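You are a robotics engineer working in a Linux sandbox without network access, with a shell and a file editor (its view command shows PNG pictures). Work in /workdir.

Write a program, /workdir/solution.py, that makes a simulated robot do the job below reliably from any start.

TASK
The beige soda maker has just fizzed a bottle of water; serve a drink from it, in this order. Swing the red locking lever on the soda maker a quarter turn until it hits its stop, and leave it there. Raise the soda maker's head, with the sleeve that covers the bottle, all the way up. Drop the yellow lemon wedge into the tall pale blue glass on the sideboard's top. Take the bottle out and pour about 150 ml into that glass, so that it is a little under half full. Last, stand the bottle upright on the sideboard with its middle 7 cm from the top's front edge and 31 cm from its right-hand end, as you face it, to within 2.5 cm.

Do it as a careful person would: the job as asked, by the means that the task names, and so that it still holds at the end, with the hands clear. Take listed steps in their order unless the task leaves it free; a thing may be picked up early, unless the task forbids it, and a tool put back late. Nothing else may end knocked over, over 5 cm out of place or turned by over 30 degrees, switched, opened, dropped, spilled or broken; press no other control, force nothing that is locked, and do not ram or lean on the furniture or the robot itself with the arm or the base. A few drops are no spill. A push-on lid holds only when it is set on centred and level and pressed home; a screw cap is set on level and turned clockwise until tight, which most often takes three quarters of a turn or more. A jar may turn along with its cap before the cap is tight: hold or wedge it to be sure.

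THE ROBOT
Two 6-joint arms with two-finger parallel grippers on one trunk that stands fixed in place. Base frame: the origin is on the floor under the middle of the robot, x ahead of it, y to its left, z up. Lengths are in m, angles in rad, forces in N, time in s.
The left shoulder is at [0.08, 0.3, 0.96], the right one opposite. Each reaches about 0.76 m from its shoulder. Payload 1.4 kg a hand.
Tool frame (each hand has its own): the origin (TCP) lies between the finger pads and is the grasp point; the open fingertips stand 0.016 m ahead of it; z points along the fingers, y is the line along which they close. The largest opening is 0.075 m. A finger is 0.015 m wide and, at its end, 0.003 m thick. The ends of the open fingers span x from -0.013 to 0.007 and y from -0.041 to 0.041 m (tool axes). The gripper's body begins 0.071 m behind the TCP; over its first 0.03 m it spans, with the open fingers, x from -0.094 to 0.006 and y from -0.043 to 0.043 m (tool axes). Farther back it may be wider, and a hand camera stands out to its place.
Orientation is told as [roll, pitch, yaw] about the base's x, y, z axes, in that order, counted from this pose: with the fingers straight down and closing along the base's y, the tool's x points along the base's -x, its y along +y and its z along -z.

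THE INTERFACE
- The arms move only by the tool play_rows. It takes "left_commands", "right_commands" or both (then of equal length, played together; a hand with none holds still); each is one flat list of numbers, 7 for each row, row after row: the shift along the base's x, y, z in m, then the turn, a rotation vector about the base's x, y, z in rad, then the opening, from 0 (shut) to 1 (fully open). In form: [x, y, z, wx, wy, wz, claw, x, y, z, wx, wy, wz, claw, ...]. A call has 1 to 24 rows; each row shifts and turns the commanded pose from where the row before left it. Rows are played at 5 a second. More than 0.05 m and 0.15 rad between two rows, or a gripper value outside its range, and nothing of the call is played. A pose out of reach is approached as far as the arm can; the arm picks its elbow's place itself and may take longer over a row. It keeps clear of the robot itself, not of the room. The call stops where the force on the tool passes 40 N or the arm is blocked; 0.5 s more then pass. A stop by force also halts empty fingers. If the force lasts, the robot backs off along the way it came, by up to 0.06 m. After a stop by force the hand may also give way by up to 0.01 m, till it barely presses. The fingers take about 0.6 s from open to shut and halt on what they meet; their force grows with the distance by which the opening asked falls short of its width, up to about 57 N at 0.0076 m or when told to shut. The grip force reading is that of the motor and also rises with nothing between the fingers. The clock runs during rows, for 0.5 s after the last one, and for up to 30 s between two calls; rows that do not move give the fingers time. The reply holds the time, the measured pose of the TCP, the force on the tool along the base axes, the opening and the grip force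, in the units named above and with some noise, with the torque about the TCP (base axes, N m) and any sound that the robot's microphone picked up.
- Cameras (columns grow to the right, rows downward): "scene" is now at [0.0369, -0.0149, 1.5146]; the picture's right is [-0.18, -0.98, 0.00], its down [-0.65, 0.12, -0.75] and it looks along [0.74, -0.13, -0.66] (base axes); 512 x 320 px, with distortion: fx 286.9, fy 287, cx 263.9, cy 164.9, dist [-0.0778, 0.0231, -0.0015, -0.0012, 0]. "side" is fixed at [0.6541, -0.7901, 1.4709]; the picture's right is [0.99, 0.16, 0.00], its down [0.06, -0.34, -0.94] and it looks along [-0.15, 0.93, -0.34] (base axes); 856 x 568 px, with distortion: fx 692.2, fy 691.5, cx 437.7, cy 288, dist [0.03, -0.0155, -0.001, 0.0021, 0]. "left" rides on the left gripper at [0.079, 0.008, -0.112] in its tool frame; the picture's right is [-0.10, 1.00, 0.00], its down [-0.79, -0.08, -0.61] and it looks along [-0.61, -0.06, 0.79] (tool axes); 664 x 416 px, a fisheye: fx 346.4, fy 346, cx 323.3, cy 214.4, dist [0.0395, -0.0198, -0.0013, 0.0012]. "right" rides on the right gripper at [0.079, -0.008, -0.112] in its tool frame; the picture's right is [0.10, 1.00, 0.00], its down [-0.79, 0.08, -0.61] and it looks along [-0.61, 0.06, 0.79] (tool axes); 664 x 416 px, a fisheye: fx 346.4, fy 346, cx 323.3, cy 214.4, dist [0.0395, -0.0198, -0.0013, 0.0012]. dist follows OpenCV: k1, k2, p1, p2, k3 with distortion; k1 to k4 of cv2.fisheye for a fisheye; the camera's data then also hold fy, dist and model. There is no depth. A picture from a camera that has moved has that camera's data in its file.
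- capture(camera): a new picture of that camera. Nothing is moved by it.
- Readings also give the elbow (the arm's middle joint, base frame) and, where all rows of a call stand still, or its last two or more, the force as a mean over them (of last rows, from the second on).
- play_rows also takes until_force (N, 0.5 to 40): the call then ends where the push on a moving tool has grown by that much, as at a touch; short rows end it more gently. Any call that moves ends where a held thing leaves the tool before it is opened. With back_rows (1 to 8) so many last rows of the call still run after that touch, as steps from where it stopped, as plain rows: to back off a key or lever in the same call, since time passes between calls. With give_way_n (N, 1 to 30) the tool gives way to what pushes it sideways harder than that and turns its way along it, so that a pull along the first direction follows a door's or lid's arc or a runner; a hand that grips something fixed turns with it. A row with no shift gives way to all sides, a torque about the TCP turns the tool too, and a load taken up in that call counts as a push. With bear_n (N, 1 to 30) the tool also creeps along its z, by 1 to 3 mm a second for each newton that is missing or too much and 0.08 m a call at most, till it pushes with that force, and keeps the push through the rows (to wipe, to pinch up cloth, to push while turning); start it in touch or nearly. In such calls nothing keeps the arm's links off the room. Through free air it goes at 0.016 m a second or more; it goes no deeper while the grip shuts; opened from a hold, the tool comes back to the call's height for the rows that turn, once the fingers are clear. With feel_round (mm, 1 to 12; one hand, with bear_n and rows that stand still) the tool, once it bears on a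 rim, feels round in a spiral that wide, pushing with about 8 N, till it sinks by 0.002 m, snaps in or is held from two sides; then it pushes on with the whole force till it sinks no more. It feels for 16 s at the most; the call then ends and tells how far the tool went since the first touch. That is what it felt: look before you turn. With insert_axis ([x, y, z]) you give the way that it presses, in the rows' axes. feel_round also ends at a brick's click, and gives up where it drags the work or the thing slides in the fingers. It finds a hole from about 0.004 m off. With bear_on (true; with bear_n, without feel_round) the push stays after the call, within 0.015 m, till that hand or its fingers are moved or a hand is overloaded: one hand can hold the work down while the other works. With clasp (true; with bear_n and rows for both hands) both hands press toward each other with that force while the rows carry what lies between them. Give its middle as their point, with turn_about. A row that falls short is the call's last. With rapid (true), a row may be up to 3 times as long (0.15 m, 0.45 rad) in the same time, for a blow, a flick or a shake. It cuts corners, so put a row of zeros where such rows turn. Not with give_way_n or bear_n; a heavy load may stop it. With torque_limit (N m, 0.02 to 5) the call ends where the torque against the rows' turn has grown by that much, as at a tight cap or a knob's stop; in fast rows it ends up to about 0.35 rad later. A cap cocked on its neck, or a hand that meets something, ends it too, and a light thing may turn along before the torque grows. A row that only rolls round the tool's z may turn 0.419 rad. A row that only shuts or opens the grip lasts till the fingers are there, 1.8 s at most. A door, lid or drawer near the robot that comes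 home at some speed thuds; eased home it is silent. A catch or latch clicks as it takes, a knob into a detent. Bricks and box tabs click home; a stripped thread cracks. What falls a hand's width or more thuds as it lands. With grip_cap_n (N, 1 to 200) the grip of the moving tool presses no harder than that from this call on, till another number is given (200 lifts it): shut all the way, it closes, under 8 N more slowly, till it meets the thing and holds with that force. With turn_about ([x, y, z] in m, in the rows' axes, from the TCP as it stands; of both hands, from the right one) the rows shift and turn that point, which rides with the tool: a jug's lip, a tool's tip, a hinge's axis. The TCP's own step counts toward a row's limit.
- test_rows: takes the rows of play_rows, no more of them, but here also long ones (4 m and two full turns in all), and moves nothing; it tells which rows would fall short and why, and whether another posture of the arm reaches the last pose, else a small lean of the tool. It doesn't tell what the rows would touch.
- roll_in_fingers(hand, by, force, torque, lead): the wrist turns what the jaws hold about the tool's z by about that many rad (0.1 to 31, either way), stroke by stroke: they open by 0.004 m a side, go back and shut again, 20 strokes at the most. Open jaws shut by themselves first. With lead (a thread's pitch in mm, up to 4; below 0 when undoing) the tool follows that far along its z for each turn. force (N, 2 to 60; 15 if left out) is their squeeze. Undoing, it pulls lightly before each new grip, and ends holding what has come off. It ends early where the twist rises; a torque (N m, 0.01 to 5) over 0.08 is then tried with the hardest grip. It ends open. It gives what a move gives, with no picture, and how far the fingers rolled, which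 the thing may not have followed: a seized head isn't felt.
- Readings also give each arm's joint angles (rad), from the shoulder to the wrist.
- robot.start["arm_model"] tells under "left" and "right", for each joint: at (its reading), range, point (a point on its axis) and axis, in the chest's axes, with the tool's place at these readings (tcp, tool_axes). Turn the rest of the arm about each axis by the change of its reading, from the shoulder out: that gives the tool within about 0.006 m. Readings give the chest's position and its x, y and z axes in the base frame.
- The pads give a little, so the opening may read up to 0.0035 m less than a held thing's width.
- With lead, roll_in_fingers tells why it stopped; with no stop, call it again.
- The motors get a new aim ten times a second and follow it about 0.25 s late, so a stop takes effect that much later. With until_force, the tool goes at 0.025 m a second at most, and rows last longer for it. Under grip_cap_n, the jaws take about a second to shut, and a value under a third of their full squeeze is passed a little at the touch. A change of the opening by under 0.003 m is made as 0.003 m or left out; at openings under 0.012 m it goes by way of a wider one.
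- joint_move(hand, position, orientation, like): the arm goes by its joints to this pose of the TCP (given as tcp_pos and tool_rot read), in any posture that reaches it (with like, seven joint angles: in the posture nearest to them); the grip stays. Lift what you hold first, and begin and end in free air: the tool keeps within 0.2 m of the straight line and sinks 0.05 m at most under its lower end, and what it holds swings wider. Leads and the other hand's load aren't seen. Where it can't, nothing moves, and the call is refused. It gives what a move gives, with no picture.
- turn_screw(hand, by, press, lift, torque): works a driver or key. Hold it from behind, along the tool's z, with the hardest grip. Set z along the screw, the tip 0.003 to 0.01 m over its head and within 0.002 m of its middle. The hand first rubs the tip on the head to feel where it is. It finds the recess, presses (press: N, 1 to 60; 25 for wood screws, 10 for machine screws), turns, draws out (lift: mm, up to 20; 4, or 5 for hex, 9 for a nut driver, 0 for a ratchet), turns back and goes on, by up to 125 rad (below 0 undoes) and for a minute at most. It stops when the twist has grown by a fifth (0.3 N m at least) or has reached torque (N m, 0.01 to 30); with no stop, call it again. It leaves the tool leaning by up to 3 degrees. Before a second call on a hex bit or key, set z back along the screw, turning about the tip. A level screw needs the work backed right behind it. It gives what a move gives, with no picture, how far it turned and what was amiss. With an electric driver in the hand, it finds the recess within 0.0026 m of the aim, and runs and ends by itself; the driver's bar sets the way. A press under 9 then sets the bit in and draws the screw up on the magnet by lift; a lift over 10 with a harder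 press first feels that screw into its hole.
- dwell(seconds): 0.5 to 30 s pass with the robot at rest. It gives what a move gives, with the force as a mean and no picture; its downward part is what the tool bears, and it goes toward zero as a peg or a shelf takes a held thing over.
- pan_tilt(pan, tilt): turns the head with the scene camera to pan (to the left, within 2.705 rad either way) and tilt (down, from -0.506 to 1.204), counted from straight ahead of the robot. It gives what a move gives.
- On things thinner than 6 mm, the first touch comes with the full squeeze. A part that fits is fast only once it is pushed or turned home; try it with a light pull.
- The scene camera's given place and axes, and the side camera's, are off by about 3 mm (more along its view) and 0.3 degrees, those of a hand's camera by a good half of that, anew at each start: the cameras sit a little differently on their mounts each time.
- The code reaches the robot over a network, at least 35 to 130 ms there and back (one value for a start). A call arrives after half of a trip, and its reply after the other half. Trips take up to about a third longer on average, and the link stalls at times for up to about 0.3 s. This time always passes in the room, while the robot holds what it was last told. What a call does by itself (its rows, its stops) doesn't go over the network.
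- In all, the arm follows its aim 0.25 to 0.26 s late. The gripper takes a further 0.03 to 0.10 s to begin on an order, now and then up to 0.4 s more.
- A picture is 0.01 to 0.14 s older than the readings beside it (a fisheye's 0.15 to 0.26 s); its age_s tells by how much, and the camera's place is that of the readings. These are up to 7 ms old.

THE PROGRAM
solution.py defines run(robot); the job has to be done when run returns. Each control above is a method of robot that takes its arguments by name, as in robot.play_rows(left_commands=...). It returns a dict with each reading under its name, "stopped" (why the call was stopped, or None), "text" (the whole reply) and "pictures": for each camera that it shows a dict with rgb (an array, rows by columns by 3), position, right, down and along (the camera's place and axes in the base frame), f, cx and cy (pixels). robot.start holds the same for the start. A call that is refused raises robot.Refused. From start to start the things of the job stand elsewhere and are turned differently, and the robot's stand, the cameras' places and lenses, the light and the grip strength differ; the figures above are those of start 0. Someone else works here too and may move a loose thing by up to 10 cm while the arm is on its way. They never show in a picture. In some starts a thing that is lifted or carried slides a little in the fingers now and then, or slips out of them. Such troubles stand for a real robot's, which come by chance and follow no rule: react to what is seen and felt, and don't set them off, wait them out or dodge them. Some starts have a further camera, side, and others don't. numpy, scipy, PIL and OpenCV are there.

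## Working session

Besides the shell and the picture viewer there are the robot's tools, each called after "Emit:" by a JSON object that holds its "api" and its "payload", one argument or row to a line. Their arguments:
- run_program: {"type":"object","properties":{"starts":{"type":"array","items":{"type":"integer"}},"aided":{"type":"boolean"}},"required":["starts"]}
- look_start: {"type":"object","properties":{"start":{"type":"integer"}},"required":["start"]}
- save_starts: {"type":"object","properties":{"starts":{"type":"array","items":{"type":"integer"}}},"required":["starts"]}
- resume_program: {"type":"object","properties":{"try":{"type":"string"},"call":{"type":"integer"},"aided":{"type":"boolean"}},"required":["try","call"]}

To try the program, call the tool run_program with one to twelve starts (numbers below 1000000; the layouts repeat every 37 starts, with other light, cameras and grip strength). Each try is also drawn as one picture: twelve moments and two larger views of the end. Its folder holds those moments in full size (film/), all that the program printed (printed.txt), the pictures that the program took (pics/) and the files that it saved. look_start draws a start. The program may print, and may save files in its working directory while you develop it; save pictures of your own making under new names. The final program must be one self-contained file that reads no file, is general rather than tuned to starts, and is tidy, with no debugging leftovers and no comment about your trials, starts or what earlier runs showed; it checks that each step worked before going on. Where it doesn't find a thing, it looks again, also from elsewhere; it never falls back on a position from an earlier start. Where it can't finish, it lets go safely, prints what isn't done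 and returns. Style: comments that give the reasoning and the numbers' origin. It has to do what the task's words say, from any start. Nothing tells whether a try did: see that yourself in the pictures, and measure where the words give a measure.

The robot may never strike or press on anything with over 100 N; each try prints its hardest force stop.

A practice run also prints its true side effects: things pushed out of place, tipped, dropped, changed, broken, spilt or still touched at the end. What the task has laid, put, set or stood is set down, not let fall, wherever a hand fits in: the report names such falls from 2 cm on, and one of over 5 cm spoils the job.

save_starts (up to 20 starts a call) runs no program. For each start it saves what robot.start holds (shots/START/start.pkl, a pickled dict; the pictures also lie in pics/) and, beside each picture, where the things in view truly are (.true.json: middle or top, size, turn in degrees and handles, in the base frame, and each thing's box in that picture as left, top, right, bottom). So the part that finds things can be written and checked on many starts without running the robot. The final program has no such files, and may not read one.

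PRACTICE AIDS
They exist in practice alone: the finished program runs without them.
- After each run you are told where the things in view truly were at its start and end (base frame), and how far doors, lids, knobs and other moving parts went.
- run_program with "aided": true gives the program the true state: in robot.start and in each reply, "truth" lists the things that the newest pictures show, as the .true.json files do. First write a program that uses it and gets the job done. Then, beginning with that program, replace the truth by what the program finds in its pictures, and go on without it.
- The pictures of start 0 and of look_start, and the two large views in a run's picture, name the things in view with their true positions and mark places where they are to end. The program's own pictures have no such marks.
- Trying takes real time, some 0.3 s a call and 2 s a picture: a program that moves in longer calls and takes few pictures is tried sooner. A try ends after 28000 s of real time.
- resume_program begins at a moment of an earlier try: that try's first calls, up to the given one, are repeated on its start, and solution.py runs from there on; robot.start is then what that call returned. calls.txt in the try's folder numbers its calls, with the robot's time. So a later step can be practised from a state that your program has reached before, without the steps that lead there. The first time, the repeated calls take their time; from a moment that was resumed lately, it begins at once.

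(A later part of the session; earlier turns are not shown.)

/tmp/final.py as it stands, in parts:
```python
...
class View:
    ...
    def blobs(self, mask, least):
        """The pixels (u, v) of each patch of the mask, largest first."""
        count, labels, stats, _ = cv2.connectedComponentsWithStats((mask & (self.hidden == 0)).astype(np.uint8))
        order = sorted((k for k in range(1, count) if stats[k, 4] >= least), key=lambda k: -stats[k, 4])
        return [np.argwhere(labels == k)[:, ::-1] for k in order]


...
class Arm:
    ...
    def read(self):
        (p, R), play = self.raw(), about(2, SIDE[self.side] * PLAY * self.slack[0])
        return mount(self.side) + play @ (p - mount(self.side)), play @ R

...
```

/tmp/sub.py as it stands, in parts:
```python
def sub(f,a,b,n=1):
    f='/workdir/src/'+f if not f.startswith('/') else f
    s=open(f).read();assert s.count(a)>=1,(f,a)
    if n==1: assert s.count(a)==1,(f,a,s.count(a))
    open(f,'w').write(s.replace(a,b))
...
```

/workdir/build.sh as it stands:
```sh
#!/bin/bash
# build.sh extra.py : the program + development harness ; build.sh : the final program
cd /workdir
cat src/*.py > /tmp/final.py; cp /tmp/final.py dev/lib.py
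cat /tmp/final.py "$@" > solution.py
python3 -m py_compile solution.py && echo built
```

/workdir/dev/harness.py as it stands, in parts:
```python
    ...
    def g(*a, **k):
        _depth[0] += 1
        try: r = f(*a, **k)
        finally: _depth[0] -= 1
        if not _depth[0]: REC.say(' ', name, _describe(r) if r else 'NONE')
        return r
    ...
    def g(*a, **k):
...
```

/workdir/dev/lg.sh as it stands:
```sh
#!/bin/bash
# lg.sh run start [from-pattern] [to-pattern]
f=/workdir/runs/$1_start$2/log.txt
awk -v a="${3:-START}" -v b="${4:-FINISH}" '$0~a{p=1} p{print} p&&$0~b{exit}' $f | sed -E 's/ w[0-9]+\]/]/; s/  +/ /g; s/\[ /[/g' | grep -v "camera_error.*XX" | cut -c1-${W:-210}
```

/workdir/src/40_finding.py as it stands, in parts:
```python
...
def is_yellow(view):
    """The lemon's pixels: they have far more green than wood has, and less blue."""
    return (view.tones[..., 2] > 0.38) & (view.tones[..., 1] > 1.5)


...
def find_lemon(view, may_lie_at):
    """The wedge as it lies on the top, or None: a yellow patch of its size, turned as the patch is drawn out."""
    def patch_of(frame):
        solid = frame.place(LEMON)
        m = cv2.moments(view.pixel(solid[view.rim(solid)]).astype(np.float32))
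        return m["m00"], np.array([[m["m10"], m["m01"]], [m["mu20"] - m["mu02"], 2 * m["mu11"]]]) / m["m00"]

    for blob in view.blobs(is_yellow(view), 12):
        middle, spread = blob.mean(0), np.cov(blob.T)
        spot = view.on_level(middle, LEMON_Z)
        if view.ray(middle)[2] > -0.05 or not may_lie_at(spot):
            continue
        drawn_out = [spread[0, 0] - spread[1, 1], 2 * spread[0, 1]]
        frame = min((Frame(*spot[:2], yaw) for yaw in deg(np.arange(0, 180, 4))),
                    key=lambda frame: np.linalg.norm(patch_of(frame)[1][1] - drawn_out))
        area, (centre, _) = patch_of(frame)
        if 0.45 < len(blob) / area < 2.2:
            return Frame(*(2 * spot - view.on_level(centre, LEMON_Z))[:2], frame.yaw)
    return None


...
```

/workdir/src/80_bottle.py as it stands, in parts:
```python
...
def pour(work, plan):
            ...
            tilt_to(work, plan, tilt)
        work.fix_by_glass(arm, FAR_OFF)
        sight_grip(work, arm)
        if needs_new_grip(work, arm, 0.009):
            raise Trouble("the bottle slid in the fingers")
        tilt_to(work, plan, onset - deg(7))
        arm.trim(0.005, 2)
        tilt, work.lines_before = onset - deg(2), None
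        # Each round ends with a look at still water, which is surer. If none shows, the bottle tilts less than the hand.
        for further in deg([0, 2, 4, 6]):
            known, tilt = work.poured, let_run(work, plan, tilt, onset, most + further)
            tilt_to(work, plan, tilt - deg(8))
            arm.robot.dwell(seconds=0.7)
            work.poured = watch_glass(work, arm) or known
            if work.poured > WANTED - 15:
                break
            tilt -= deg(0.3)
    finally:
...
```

```bash
cd /workdir/dev && python3 - <<'EOF'
from sub import *
sub('40_finding.py','''    for blob in view.blobs(is_yellow(view), 12):
''','''    # Overexposed wood looks a little yellow, too. So the yellowest patch comes first.
    for blob in sorted(view.blobs(is_yellow(view), 12), key=lambda b: -np.median(view.tones[b[:, 1], b[:, 0], 2])):
''')
sub('80_bottle.py','''        # Each round ends with a look at still water, which is surer. If none shows, the bottle tilts less than the hand.
''','''        # Each round ends with a surer look, at still water. If none shows, the bottle tilts less than the hand.
''')
EOF
cd .. && W=200 bash dev/lg.sh 053 445 "BEGIN put" "FINISH" | head -90
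```

```text
[134 193s] BEGIN put_bottle_in_place
[134 193s] plan_stand l c0.02 room 40 spare 73 p [477 179 1081] az -16 pitch -6 wyaw -0 roll 0 gap 0.075 
[136 194s] camera_error score 0.77 n 291 shift [6 0 -6] turn [-1.1 -2.1 -0.6]
[136 194s] learn l cap 52 moved [3 0 -1] total [5 2 -20] [0.9 1.4 -0.8] at [481 178 1129]
[137 194s] sight_grip mouth [5 0 -8] swivel 16.5 gap 0.0347 tilt 3
[138 197s] trim miss [-1 0 2] [0.9 -0.5 -0.8] lead [2 -1 12]
[139 197s] camera_error score 0.76 n 227 shift [1 1 -1] turn [-0.1 0.1 0.2]
[139 197s] learn l cap 54 moved [1 2 -1] total [6 4 -21] [0.7 1.6 -0.7] at [485 176 1101]
[141 201s] set_gap 0.075 -> 0.0745 F 0.0 miss [-2 1 0]
[144 205s] find_near [468 171 860] | lever 90 pivot [629 -50] lift 135 wedge [445 52 876] glass [452 57 925] bottle [471 168 975]
[144 205s] END put_bottle_in_place | lever 90 pivot [629 -50] lift 135 wedge [445 52 876] glass [452 57 925] bottle [471 168 975]
[144 205s] BEGIN put_bottle_in_place
[144 205s] plan_take l c0.15 room 32 spare 50 p [461 173 1080] az -18 pitch 8 wyaw -0 roll -0 gap 0.075 
[146 209s] camera_error score 0.73 n 312 shift [-1 4 0] turn [-0.5 0.3 0.1]
[146 209s] learn l cap 56 moved [0 5 0] total [7 6 -21] [0.8 1.6 -0.4] at [388 201 1090]
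[150 213s] trim miss [1 0 0] [-0. 0.1 0. ] lead [0 0 5]
[151 213s] camera_error score 0.75 n 338 shift [0 -3 2] turn [0.4 0.2 0.1]
[151 213s] learn l cap 57 moved [0 -3 2] total [8 5 -20] [1.1 1.8 -0.3] at [432 179 1081]
[152 215s] trim miss [0 1 0] [-0.3 -0.1 0.2] lead [0 0 5]
[153 217s] set_gap 0.000 -> 0.0347 F 55.3 miss [-1 0 -1]
[154 219s] plan_stand l c0.03 room 40 spare 54 p [478 177 1080] az -16 pitch 8 wyaw -0 roll -0 gap 0.075 
[156 220s] camera_error score 0.71 n 313 shift [-2 -6 -2] turn [-0.3 -0.1 0. ]
[156 220s] learn l cap 58 moved [-2 -5 -2] total [6 2 -22] [0.7 1.8 -0.3] at [476 173 1113]
[157 220s] sight_grip mouth [4 2 0] swivel 2.2 gap 0.0347 tilt 2
[158 222s] trim miss [-1 0 0] [-0. -0.3 0. ] lead [0 0 5]
[159 222s] camera_error score 0.72 n 292 shift [1 -1 2] turn [0.1 0.1 0.1]
[159 222s] learn l cap 60 moved [1 -1 2] total [7 2 -20] [0.7 1.9 -0.2] at [478 175 1104]
[161 227s] set_gap 0.075 -> 0.0745 F 0.0 miss [0 1 1]
[164 232s] find_near [471 183 860] | lever 90 pivot [629 -50] lift 135 wedge [445 52 876] glass [452 57 925] bottle [474 180 975]
[164 232s] END put_bottle_in_place | lever 90 pivot [629 -50] lift 135 wedge [445 52 876] glass [452 57 925] bottle [474 180 975]
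[164 232s] BEGIN put_bottle_in_place
[164 232s] plan_take l c0.16 room 44 spare 49 p [464 185 1080] az -16 pitch 8 wyaw -0 roll -0 gap 0.075 
[166 235s] camera_error score 0.77 n 309 shift [0 5 1] turn [0.1 0. -0.2]
[166 235s] learn l cap 62 moved [0 4 1] total [7 4 -20] [0.8 1.9 -0.4] at [387 210 1082]
[167 237s] trim miss [-1 0 -1] [0.2 -0. 0.5] lead [0 0 5]
[168 237s] camera_error score 0.74 n 319 shift [-1 -2 3] turn [0.2 0.4 0.1]
[168 237s] learn l cap 63 moved [0 -3 2] total [7 4 -18] [1. 2.3 -0.3] at [436 190 1082]
[169 239s] trim miss [0 0 0] [0.1 0.1 0.3] lead [0 0 5]
[170 241s] set_gap 0.000 -> 0.0347 F 56.0 miss [-1 0 -1]
[171 242s] plan_stand l c0.03 room 40 spare 53 p [478 177 1080] az -16 pitch 8 wyaw -0 roll -0 gap 0.075 
[173 244s] camera_error score 0.72 n 306 shift [0 -3 -3] turn [-0.1 -0.1 -0.1]
[173 244s] learn l cap 64 moved [0 -3 -3] total [7 2 -21] [0.9 2.2 -0.4] at [478 175 1113]
[174 244s] sight_grip mouth [2 1 -1] swivel 1.3 gap 0.0347 tilt 2
[175 246s] trim miss [-1 0 1] [-0.3 -0.7 0.2] lead [0 0 5]
[176 246s] camera_error score 0.72 n 298 shift [1 -1 1] turn [-0.1 -0.2 0.1]
[176 246s] learn l cap 66 moved [1 -1 1] total [7 2 -19] [0.8 2. -0.3] at [479 175 1100]
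[178 251s] set_gap 0.075 -> 0.0745 F 0.1 miss [1 0 -1]
[181 255s] find_near [476 181 860] | lever 90 pivot [629 -50] lift 135 wedge [445 52 876] glass [452 57 925] bottle [478 177 975]
[181 255s] END put_bottle_in_place | lever 90 pivot [629 -50] lift 135 wedge [445 52 876] glass [452 57 925] bottle [478 177 975]
[182 255s] bottle_holds 250.8640273707789
[182 255s] FINISH lever 90 pivot [629 -50] lift 135 wedge [445 52 876] glass [452 57 925] bottle [478 177 975]
```

```bash
cd /workdir && cat dev/goal.py; python3 dev/goal.py 050; python3 dev/goal.py 052
```

```text
# for each run: where the program aimed, saw and truly stood the bottle, in the true top's frame (mm from the goal)
import pickle,numpy as np,sys,glob,re
sys.path.insert(0,'/workdir/dev')
from lib import *
L=pickle.load(open('/workdir/dev/layouts.pkl','rb'))
num=lambda s:np.array(s.split(),float)/1000
for d in sorted(sum((glob.glob(f'/workdir/runs/{r}_*') for r in sys.argv[1:]),[])):
    i=int(d.split('start')[1]);F=Frame(*L[i%37]['top']);txt=open(d+'/log.txt').read();loc=lambda p:np.round((F.local(np.r_[p[:2],0])-GOAL)[:2]*1000).astype(int)
    out=[]
    for part in txt.split('BEGIN put_bottle_in_place')[1:]:
        m=re.findall(r'find_(?:near|again) \[([-\d ]+)\] \|.*bottle \[([-\d ]+)\]',part);g=re.findall(r'sight_grip mouth (\[.*?\]) swivel (\S+)',part)
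        if m: out.append(f"true {loc(num(m[-1][1]))} seen-true {loc(num(m[-1][0]))-loc(num(m[-1][1]))} {g and g[-1]}")
    s=pickle.load(open(sorted(glob.glob(d+'/cap01_*'))[0],'rb'));v=View(s['cam']);mk,e=find_maker(v);v.correct(e[:3],turn(e[3:]));t=find_top(v,mk)
    print(d[14:],'aim',t and loc(t.place(GOAL)),' || '.join(out))
050_start374 aim [10  4] true [-2 -3] seen-true [13  6] ('[0 1 1]', '0.4')
050_start376 aim [ 7 -2] true [-1 -7] seen-true [9 1] ('[ 4  1 -1]', '0.2')
050_start381 aim [-1 -3] 
050_start385 aim [-1 -6] true [-6 -9] seen-true [ 1 -2] ('[ 0  0 -2]', '3.8')
050_start386 aim [ 6 -2] true [-2 -6] seen-true [ 7 -2] ('[ 0  0 -2]', '4.1')
050_start392 aim [2 3] true [-3  0] seen-true [2 3] ('[0 2 0]', '1.1')
050_start394 aim [-18   9] true [-3 -7] seen-true [0 5] ('[ 1  1 -6]', '15.1')
050_start399 aim [1 7] true [-1  2] seen-true [2 4] ('[ 2  0 -3]', '17.8')
050_start400 aim [13  2] true [-1 -6] seen-true [15  3] ('[ 0  0 -3]', '3.6')
050_start401 aim [ 0 -6] true [-5  0] seen-true [ 1 -6] ('[ 0  0 -6]', '2.7')
050_start402 aim [4 3] true [-5 -5] seen-true [4 2] ('[ 6  0 -6]', '32.2')
050_start405 aim [3 3] true [ -2 -10] seen-true [3 7] ('[-2  1 -1]', '0.7')
052_start409 aim [7 4] true [-5 -5] seen-true [10  6] ('[ 1  0 -5]', '3.1')
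052_start410 aim [ 3 -1] true [-3  0] seen-true [4 0] ('[ 3  1 -5]', '4.4')
052_start411 aim [1 0] true [-10   3] seen-true [4 1] ('[ 1  1 -5]', '1.8')
052_start413 aim [4 2] 
052_start418 aim [ 7 -2] true [ 5 -3] seen-true [ 8 -2] ('[ 0  0 -3]', '13.9') || true [ 6 -4] seen-true [ 6 -1] [] || true [ 6 -4] seen-true [ 7 -1] [] || true [ 6 -4] seen-true [ 7 -1] [] || true [ 6 -4] seen-true [ 7 -1] []
052_start420 aim [-1 -7] true [-16   4] seen-true [ 2 -3] ('[  7   2 -10]', '16.2')
052_start422 aim [ 2 47] 
052_start423 aim [1 4] true [-8 -5] seen-true [0 4] ('[ 0  1 -1]', '6.2')
052_start429 aim [3 4] true [0 4] seen-true [5 5] ('[-1  0 -4]', '1.4')
052_start434 aim [ 2 -1] true [-2 -1] seen-true [2 2] ('[-3  2 -2]', '1.5')
052_start436 aim [ 0 -1] true [ 3 -3] seen-true [2 0] ('[ 7 -1 -5]', '18.0')
052_start455 aim [ 0 -6] true [  4 -16] seen-true [ 0 -2] ('[ 8 -1 -2]', '13.3')
```

```bash
cd /workdir && W=210 bash dev/lg.sh 053 453 "BEGIN serve" "END serve" | grep -v "camera_error\|learn\|locate_\|fit_moving\|find_glass" | head -60; echo; W=230 bash dev/lg.sh 053 456 "BEGIN pour" "END pour" | grep -v "camera_error\|learn\|locate_\|fit_moving\|find_glass" | head -24
```

```text
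[52 95s] BEGIN serve_lemon
[53 95s] find_lemon (array([490, 381, 0]), 100) true (array([490, 380, 867]), 96.0)
[53 95s] plan_pick l c0.62 room 29 spare 54 p [488 378 879] az 51 pitch -70 wyaw 13 roll -83 gap 0.053 
[57 106s] find_lemon (array([492, 384, 0]), 100) true (array([490, 380, 867]), 96.0)
[61 110s] trim miss [-3 1 -1] [-0.2 0.7 0.2] lead [2 0 2]
[62 110s] find_lemon (array([493, 385, 0]), 100) true (array([490, 380, 867]), 96.0)
[63 111s] touch_down at [0 0 7] miss [-3 2 -14]
[64 115s] set_gap 0.000 -> 0.0158 F 5.7 miss [-2 1 -9]
[66 117s] !! ['stopped in row 4 (left hand): the held thing left the tool; the commanded pose is now the measured one']
[66 117s] TROUBLE serve_lemon the left hand was stopped: stopped in row 4 (left hand): the held thing left the tool; the commanded pose is now the measured one | lever 90 pivot [703 81] lift 135 wedge [495 382 
[67 119s] set_gap 0.040 -> 0.0400 F 0.0 miss [0 -1 0]
[72 124s] BEGIN serve_lemon
[73 124s] find_lemon (array([495, 383, 0]), 96) true (array([495, 382, 867]), 95.0)
[73 124s] plan_pick l c0.65 room 28 spare 38 p [492 385 879] az -39 pitch -70 wyaw -15 roll 94 gap 0.051 
[77 133s] find_lemon (array([503, 389, 0]), 92) true (array([495, 382, 867]), 95.0)
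[79 135s] trim miss [1 0 1] [0.1 -0.4 -0.2] lead [1 0 3]
[80 135s] find_lemon (array([504, 388, 0]), 88) true (array([495, 382, 867]), 95.0)
[81 137s] touch_down at [0 0 7] miss [-2 -1 -14]
[82 141s] set_gap 0.000 -> 0.0151 F 4.5 miss [3 0 -9]
[84 143s] !! ['stopped in row 4 (left hand): the held thing left the tool; the commanded pose is now the measured one']
[84 143s] TROUBLE serve_lemon the left hand was stopped: stopped in row 4 (left hand): the held thing left the tool; the commanded pose is now the measured one | lever 90 pivot [703 81] lift 135 wedge [499 384 
[85 144s] set_gap 0.040 -> 0.0400 F 0.0 miss [0 1 0]
[90 151s] BEGIN serve_lemon
[91 151s] find_lemon (array([500, 386, 0]), 104) true (array([499, 384, 867]), 99.0)
[91 151s] plan_pick l c0.72 room 18 spare 54 p [497 388 878] az -39 pitch -70 wyaw -15 roll 79 gap 0.054 
[95 159s] find_lemon (array([507, 391, 0]), 96) true (array([499, 384, 867]), 99.0)
[97 161s] trim miss [1 0 -1] [-0. -0.2 -0.1] lead [1 -1 2]
[98 161s] find_lemon (array([510, 390, 0]), 92) true (array([499, 384, 867]), 99.0)
[99 163s] touch_down at [0 0 8] miss [-1 -2 -15]
[100 167s] set_gap 0.000 -> 0.0137 F 3.1 miss [9 3 -10]
[102 170s] plan_drop l c0.31 room 10 spare 61 p [617 -32 1025] az -31 pitch -20 wyaw 0 roll -0 gap 0.040 
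[107 179s] trim miss [0 2 1] [-0.2 -0. 0.2] lead [1 -1 2]
[109 181s] !! ['heard: thud']
[109 181s] set_gap 0.039 -> 0.0385 F 0.1 miss [-1 2 0]
[112 187s] END serve_lemon | lever 90 pivot [703 81] lift 135 wedge [624 -52 882] glass [621 -39 925] bottle [654 140 989]

[64 124s] BEGIN pour_drink
[65 124s] bottle_holds 391.82571894102705
[65 124s] plan_take l c0.41 room 15 spare 58 p [680 -19 1094] az -27 pitch 8 wyaw -0 roll -0 gap 0.075 
[68 131s] trim miss [1 -3 0] [0. 0.3 0.1] lead [0 -1 1]
[73 136s] trim miss [-1 -1 3] [-0.2 -0.3 -0.2] lead [0 1 -1]
[74 137s] set_gap 0.000 -> 0.0382 F 57.4 miss [-1 -1 4]
[75 141s] !! ['stopped in row 14 (left hand): the arm was blocked; the commanded pose is now the measured one']
[75 141s] TROUBLE pour_drink the left hand was stopped: stopped in row 14 (left hand): the arm was blocked; the commanded pose is now the measured one | lever 90 pivot [683 -100] lift 135 wedge [594 -181 876] glass [595 -182 925] 
[78 141s] BEGIN pour_drink
[78 141s] plan_pour l c0.28 room 42 spare 39 p [495 -251 1110] az -52 pitch 8 wyaw -1 roll -0 gap 0.035 hand=1
[85 148s] sight_grip mouth [1 1 -8] swivel 7.3 gap 0.0346 tilt 2
[87 150s] tilt_to 30.0 miss [1 -2 1] [-0.9 -0.7 -0. ] bottle 30
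[88 151s] tilt_to 55.0 miss [1 -2 3] [-0.9 -1.3 -0.2] bottle 55
[89 152s] tilt_to 71.6 miss [3 0 -1] [-0.5 -0.5 0.1] bottle 71
[91 152s] sight_grip mouth [-1 -1 -9] swivel 9.1 gap 0.0346 tilt 71
[92 155s] tilt_to 78.6 miss [1 -1 0] [-0.6 -0.9 -0.4] bottle 80
[92 155s] trim miss [1 -1 0] [-0.6 -0.9 -0.4] lead [0 0 0]
[93 156s] tilt_to 83.6 miss [2 0 -3] [-0.3 -0.9 -0.1] bottle 85
[94 156s] watch_glass None cap 35
[95 157s] tilt_to 85.1 miss [1 -1 -3] [-0.1 -1.1 -0.5] bottle 87
[96 157s] watch_glass None cap 36
[97 158s] tilt_to 86.6 miss [1 -1 -3] [-0.1 -1.3 -0.6] bottle 88
[98 158s] watch_glass None cap 37
[99 159s] tilt_to 87.3 miss [1 -1 -3] [-0.1 -1.1 -0.7] bottle 89
```

```bash
cd /workdir && cat src/55_top.py && python3 - <<'EOF'
import re,glob
for d in sorted(glob.glob('runs/05[0-3]_*')):
    t=open(d+'/log.txt').read()
    for part in t.split('BEGIN serve_lemon')[1:]:
        part=part.split('END serve')[0].split('TROUBLE')
        p=re.search(r'plan_pick (\w) .*pitch (\S+) wyaw \S+ roll (\S+) gap',part[0]);td=re.search(r'touch_down at \[(.*?)\] miss \[(.*?)\]',part[0]);g=re.search(r'set_gap 0.000 -> (\S+) F (\S+) miss \[(.*?)\]',part[0])
        ce=re.search(r'camera_error score (\S+)',part[0])
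        if p and g: print(d[5:8],d[14:18],p[1],p[2],p[3],'fix',ce and ce[1],'td',td[1].split()[-1],'gap',g[1],'F',g[2],g[3],'|',part[1][12:90] if len(part)>1 else '')
EOF
```

```text
# ---------------------------------------------------------------- fingertips on the sideboard's top

def lowest_tip(R, gap):
    """The middle of the fingertips' lowest corners, in the tool frame."""
    corners = np.vstack([finger_points(gap, sign, [0.016]) for sign in (1, -1)])
    return np.average(corners, 0, np.exp(-corners @ R[2] / 0.0005))


def over(pose):
    """From where a hand comes down to that pose: above it, and a little back, which keeps it in reach."""
    return pose[0] + 0.06 * UP - 0.04 * pose[1][:, 2] * [1, 1, 0], pose[1]


def room_on_top(work, plan):
    """The fingers alone may touch the top."""
    balls = plan.arm.balls(plan.gap)
    over_top = gaps_to(work.blocks("bottle", "base", "glass"), plan.poses, balls[balls[:, 2] < -0.03]).min()
    way_in = [(plan.poses[0][0] + 0.03 * UP, plan.poses[0][1])]
    return min(over_top, plan.gaps(work.blocks("top"), way_in + plan.poses).min()) - 0.004


def face_maker(work, arm, near):
    """Pointing down, a hand's camera sees too little of the maker. So it looks at that first, from close by."""
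    column, ahead, plans = work.maker.place([0.05, 0, 0]), bearing(arm.side, near), []
    for way, back, up, off in itertools.product((level(column - near), heading(ahead)), (0.03, 0.07, 0.12, 0.18),
                                                (0.04, 0.08, 0.13), deg(np.arange(-50, 51, 10))):
        p = near + up * UP - back * way
        askance = wrap(ahead + off - azimuth(column - p))
        plans.append(Plan(arm, FULL_GAP, [(p, aim(ahead + off, deg(-30)))], askance ** 2 + 2 * (up + back)))
    blocks = work.blocks()
    plan = best_plan(plans, lambda plan: plan.gaps(blocks).min() - 0.03, 0.01)
    if plan:
        work.travel(arm, plan.poses[0], FULL_GAP)
        work.fix(arm, FAR_OFF, least=FAIR_FIT)


def hover(work, plan):
    """Take the hand, corrected by the maker, over the plan's first pose."""
    (p, R), work.plan = plan.poses[0], plan
    face_maker(work, plan.arm, backed((p + 0.06 * UP, R), 0.05)[0])
    work.check_reach(plan)
    work.travel(plan.arm, over((p, R)), plan.gap)


def touch_down(arm, pose):
    """Lower the fingertips until the top holds them back, which shows as a lag behind their goal."""
    for depth in (0.007, 0.012, 0.017, 0.023, 0.029, 0.035, 0.041):
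        arm.follow([(pose[0] - depth * UP, pose[1])], 0.05, rest=1)
        lag = -arm.miss()[0][2]
        if lag > 0.004:
            return pose[0] - (depth - lag) * UP, pose[1]
    raise Trouble("the fingers don't meet the top")


# ---------------------------------------------------------------- a maker that stands too far back
# The fingertips nudge the front of its base to the left. It turns about its back edge, 0.19 m from them, which
# brings the lever 0.025 m nearer. That is within the 30 degrees and 0.05 m by which a thing may end out of place.

NUDGE = deg(16)


def plan_nudge(work):
    """The shut fingers' flat edge, on the camera's side, faces the base and comes down 0.015 m beside it."""
    spot, left, plans = work.maker.place([-0.025, -0.08, TOP]), heading(work.maker.yaw + QUARTER), []
    for arm, off, pitch, roll in itertools.product(work.arms, deg(np.arange(-40, 41, 10)), deg([-70, -55, -42]),
                                                   deg([-90, -75, 75, 90])):
        R = aim(bearing(arm.side, spot) + off, pitch, roll)
        if R[:, 0] @ left > 0.8:
            tip = lowest_tip(R, 0)
            pose = (spot - R @ tip - 0.007 * left, R)
            plans.append(Plan(arm, 0, [pose, over(pose)], 0.3 * abs(off) + 3 * (1 - R[:, 0] @ left), tip=tip))
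    return work.choose(plans, lambda plan: room_on_top(work, plan), wanted=0.01, least_spare=0.02)


def nudge_maker(work, part):
    """The soft arm trails by 0.008 m for each newton that the push lacks, so the next go is that much firmer."""
    first, plan = work.maker_at_first, plan_nudge(work)
    to_go = NUDGE - (first.yaw - work.maker.yaw)
    if not plan or to_go < deg(3) or np.linalg.norm(work.maker.origin - first.origin) > 0.036:
        raise Trouble(f"no hand gets at the {part}")
    arm, (p, R), way = plan.arm, plan.poses[0], heading(work.maker.yaw + deg(110))
    hover(work, plan)
    work.fix(arm)
    arm.follow([(p + 0.025 * UP, R)], 0.08)
    arm.trim(0.002)
    p, R = touch_down(arm, (p, R))
    p, arm.push_at = p + 0.015 * heading(work.maker.yaw + QUARTER), plan.tip
    rows = [row for push in (-UP, work.nudge_force * way - UP) for row in arm.rows_through([(p, R)], 0.05, push)]
    rows += arm.rows_through([(p + 0.19 * to_go * way, R)], 0.05) + [STILL] * 2
    arm.play(rows + arm.rows_through([(p - 0.01 * way, R)], 0.15, 0 * UP))
    arm.follow([(p - 0.01 * way + 0.03 * UP, R), over((p - 0.01 * way, R))], 0.08)
    work.look_round()
    work.nudge_force += 0.19 * max(NUDGE - (first.yaw - work.maker.yaw), 0) / 0.008
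050 374 l -55 0 fix 0.62 td 1 gap 0.0135 F 6.6 -1  5 -7 | 
050 376 r -30 -6 fix 0.63 td 6 gap 0.0139 F 3.4  -4  -1 -12 | 
050 385 r -30 13 fix 0.66 td 1 gap 0.0134 F 5.7 -2 -1 -8 | 
050 386 l -55 29 fix 0.62 td 1 gap 0.0136 F 6.3  1  2 -8 | 
050 392 l -70 -10 fix 0.61 td 2 gap 0.0136 F 6.0 -4  7 -8 | 
050 394 l -70 94 fix 0.59 td 4 gap 0.0157 F 7.7  0  1 -6 |  the left hand was stopped: stopped in row 4 (left hand): the held thing left 
050 394 l -70 79 fix 0.57 td 3 gap 0.0136 F 7.0  1 -1 -7 | 
050 399 l -55 40 fix 0.54 td 1 gap 0.0135 F 7.3  2  5 -7 | 
050 400 l -70 -79 fix 0.62 td 3 gap 0.0134 F 7.7  3 -1 -6 | 
050 401 l -55 -29 fix 0.59 td -2 gap 0.0135 F 6.9 -2 -1 -5 | 
050 402 r -42 8 fix 0.60 td -1 gap 0.0137 F 8.1 -3  0 -6 | 
050 405 l -55 65 fix 0.61 td 4 gap 0.0136 F 5.1  1  1 -8 | 
052 409 l -55 -10 fix 0.58 td -2 gap 0.0134 F 6.7  0 -4 -5 | 
052 410 l -42 -0 fix 0.66 td 0 gap 0.0133 F 6.5 -1  0 -6 | 
052 411 l -55 0 fix 0.64 td 1 gap 0.0137 F 6.3 -1  5 -7 | 
052 413 r -30 -6 fix 0.67 td 6 gap 0.0136 F 4.5  -3  -3 -12 |  the right hand was stopped: stopped in row 7 (right hand): the held thing lef
052 418 r -42 -54 fix 0.63 td -11 gap 0.0658 F 2.1   2  -2 -14 |  the fingers missed the lemon wedge | lever 90 pivot [720  92] lift 135 wedge 
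052 418 r -42 -54 fix 0.63 td -11 gap 0.0629 F 7.8   1  -1 -15 |  the fingers missed the lemon wedge | lever 90 pivot [720  92] lift 135 wedge 
052 418 l -55 30 fix 0.67 td -5 gap 0.0134 F 5.6 -3  1 -6 | 
052 418 r -55 19 fix 0.67 td 3 gap 0.0136 F 6.6 -2 -5 -9 | 
052 420 l -55 -65 fix 0.61 td 6 gap 0.0137 F 6.6  4 -2 -9 | 
052 423 l -70 47 fix 0.62 td 9 gap 0.0137 F 3.8   5   4 -12 | 
052 429 l -42 -8 fix 0.62 td -5 gap 0.0122 F 6.5 -3 -2 -6 |  the left hand was stopped: stopped in row 6 (left hand): the held thing left 
052 429 l -55 37 fix 0.63 td 6 gap 0.0136 F 6.1 -2  1 -7 | 
052 434 l -70 79 fix 0.61 td 0 gap 0.0137 F 6.3  1  0 -4 | 
052 436 l -55 40 fix 0.61 td 0 gap 0.0136 F 6.3  1  2 -6 | 
052 455 r -42 -54 fix 0.63 td 10 gap 0.0152 F 6.6  -2  -3 -14 | 
053 444 r -30 21 fix 0.63 td -4 gap 0.0133 F 9.0 -2  2 -8 | 
053 445 l -42 -8 fix 0.59 td 0 gap 0.0136 F 5.4 -1 -2 -7 | 
053 452 l -42 30 fix 0.65 td 3 gap 0.0133 F 6.8 -2  2 -7 | 
053 453 l -70 -83 fix 0.64 td 7 gap 0.0158 F 5.7 -2  1 -9 |  the left hand was stopped: stopped in row 4 (left hand): the held thing left 
053 453 l -70 94 fix 0.65 td 7 gap 0.0151 F 4.5  3  0 -9 |  the left hand was stopped: stopped in row 4 (left hand): the held thing left 
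053 453 l -70 79 fix 0.65 td 8 gap 0.0137 F 3.1   9   3 -10 | 
053 456 l -30 44 fix 0.63 td 6 gap 0.0134 F 6.8 -2  1 -8 | 
053 459 r -30 13 fix 0.65 td 3 gap 0.0137 F 6.5 -2 -3 -9 | 
053 462 l -55 -19 fix 0.66 td -1 gap 0.0137 F 8.1 -2  0 -6 | 
053 463 l -70 79 fix 0.60 td -11 gap 0.0137 F 7.7  2  0 -5 | 
053 470 l -55 -65 fix 0.56 td 3 gap 0.0137 F 6.5 -2 -2 -6 | 
053 470 r -42 -22 fix 0.65 td 3 gap 0.0137 F 3.7 -3 -2 -7 | 
053 472 r -42 -40 fix 0.61 td 3 gap 0.0134 F 6.0  0 -1 -5 | 
053 477 l -42 22 fix 0.61 td 6 gap 0.0137 F 4.6 -6  3 -9 | 
053 480 l -55 65 fix 0.63 td 4 gap 0.0134 F 6.0  4  3 -7 | 
```

```bash
cd /workdir && cat dev/all.sh && bash dev/all.sh 2>&1 | tail -45 | cut -c1-150
```

```text
cd /workdir; ./build.sh dev/harness.py; cd dev; export OMP_NUM_THREADS=1; (python3 fake.py "range(0,37,2)" -v > /tmp/f0.txt 2>&1 &  python3 fake.py "range(1,37,2)" -v > /tmp/f1.txt 2>&1; wait); grep -hE "^[0-9]+ t|^Not|Error|Trace" /tmp/f0.txt /tmp/f1.txt | sort -n | cut -c1-260 | sed 's/calls.*cpu/cpu/'
built
0 t 213 cpu 7 swing:27 swing:46 squee:72 lift_:100 serve:132 pour_:189 put_b:213 
1 t 178 cpu 6 swing:28 squee:54 lift_:81 serve:114 pour_:163 put_b:178 
2 t 198 cpu 7 swing:26 swing:42 squee:64 lift_:86 serve:119 pour_:176 put_b:198 
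3 t 200 cpu 7 swing:25 swing:42 squee:64 lift_:86 serve:120 pour_:177 put_b:200 
4 t 185 cpu 5 swing:27 squee:47 lift_:76 serve:107 pour_:163 put_b:185 
5 t 176 cpu 5 swing:27 squee:49 lift_:77 serve:109 pour_:159 put_b:176 
6 t 201 cpu 5 swing:27 squee:49 lift_:77 serve:114 pour_:171 put_b:201 
7 t 179 cpu 6 swing:28 squee:53 lift_:81 serve:114 pour_:163 put_b:179 
8 t 194 cpu 5 swing:28 squee:50 lift_:80 serve:115 pour_:170 put_b:194 
9 t 202 cpu 7 swing:26 swing:43 squee:64 lift_:87 serve:124 pour_:180 put_b:202 
10 t 184 cpu 4 swing:27 squee:51 lift_:79 serve:112 pour_:165 put_b:184 
11 t 247 cpu 41 swing:43 swing:81 squee:104 lift_:132 serve:165 pour_:224 put_b:247 
12 t 183 cpu 6 swing:29 squee:53 lift_:83 serve:117 pour_:166 put_b:183 
13 t 225 cpu 16 swing:37 swing:56 squee:78 lift_:106 serve:142 pour_:201 put_b:225 
14 t 186 cpu 3 swing:26 squee:47 lift_:74 serve:104 pour_:160 put_b:186 
15 t 198 cpu 4 swing:27 squee:48 lift_:77 serve:109 pour_:168 put_b:198 
16 t 193 cpu 5 swing:27 squee:48 lift_:77 serve:110 pour_:167 put_b:193 
17 t 189 cpu 5 swing:27 squee:47 lift_:74 serve:107 pour_:164 put_b:189 
18 t 187 cpu 7 swing:26 swing:43 squee:64 lift_:87 serve:118 pour_:170 put_b:187 
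19 t 215 cpu 7 swing:27 swing:46 squee:73 lift_:101 serve:134 pour_:192 put_b:215 
20 t 183 cpu 5 swing:26 squee:46 lift_:72 serve:103 pour_:159 put_b:183 
21 t 176 cpu 5 swing:27 squee:50 lift_:80 serve:113 pour_:162 put_b:176 
22 t 192 cpu 5 swing:27 squee:52 lift_:81 serve:113 pour_:170 put_b:192 
23 t 192 cpu 4 swing:27 squee:48 lift_:77 serve:108 pour_:166 put_b:192 
24 t 195 cpu 6 swing:28 squee:53 lift_:80 serve:116 pour_:172 put_b:195 
25 t 178 cpu 4 swing:27 squee:46 lift_:73 serve:108 pour_:160 put_b:178 
26 t 232 cpu 7 swing:26 swing:43 squee:64 lift_:86 serve:119 serve:149 pour_:208 put_b:232 
27 t 219 cpu 13 swing:35 swing:54 squee:75 lift_:104 serve:137 pour_:196 put_b:219 
28 t 187 cpu 5 swing:27 squee:48 lift_:77 serve:109 pour_:166 put_b:187 
29 t 173 cpu 4 swing:27 squee:48 lift_:77 serve:109 pour_:158 put_b:173 
30 t 181 cpu 4 swing:27 squee:52 lift_:78 serve:113 pour_:163 put_b:181 
31 t 192 cpu 4 swing:28 squee:50 lift_:78 serve:110 pour_:169 put_b:192 
32 t 177 cpu 5 swing:27 squee:49 lift_:77 serve:108 pour_:160 put_b:177 
33 t 194 cpu 5 swing:27 squee:49 lift_:79 serve:113 pour_:171 put_b:194 
34 t 178 cpu 5 swing:28 squee:53 lift_:81 serve:113 pour_:162 put_b:178 
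35 t 176 cpu 4 swing:27 squee:49 lift_:79 serve:111 pour_:160 put_b:176 
36 t 185 cpu 4 swing:26 squee:48 lift_:70 serve:103 pour_:162 put_b:185 
```

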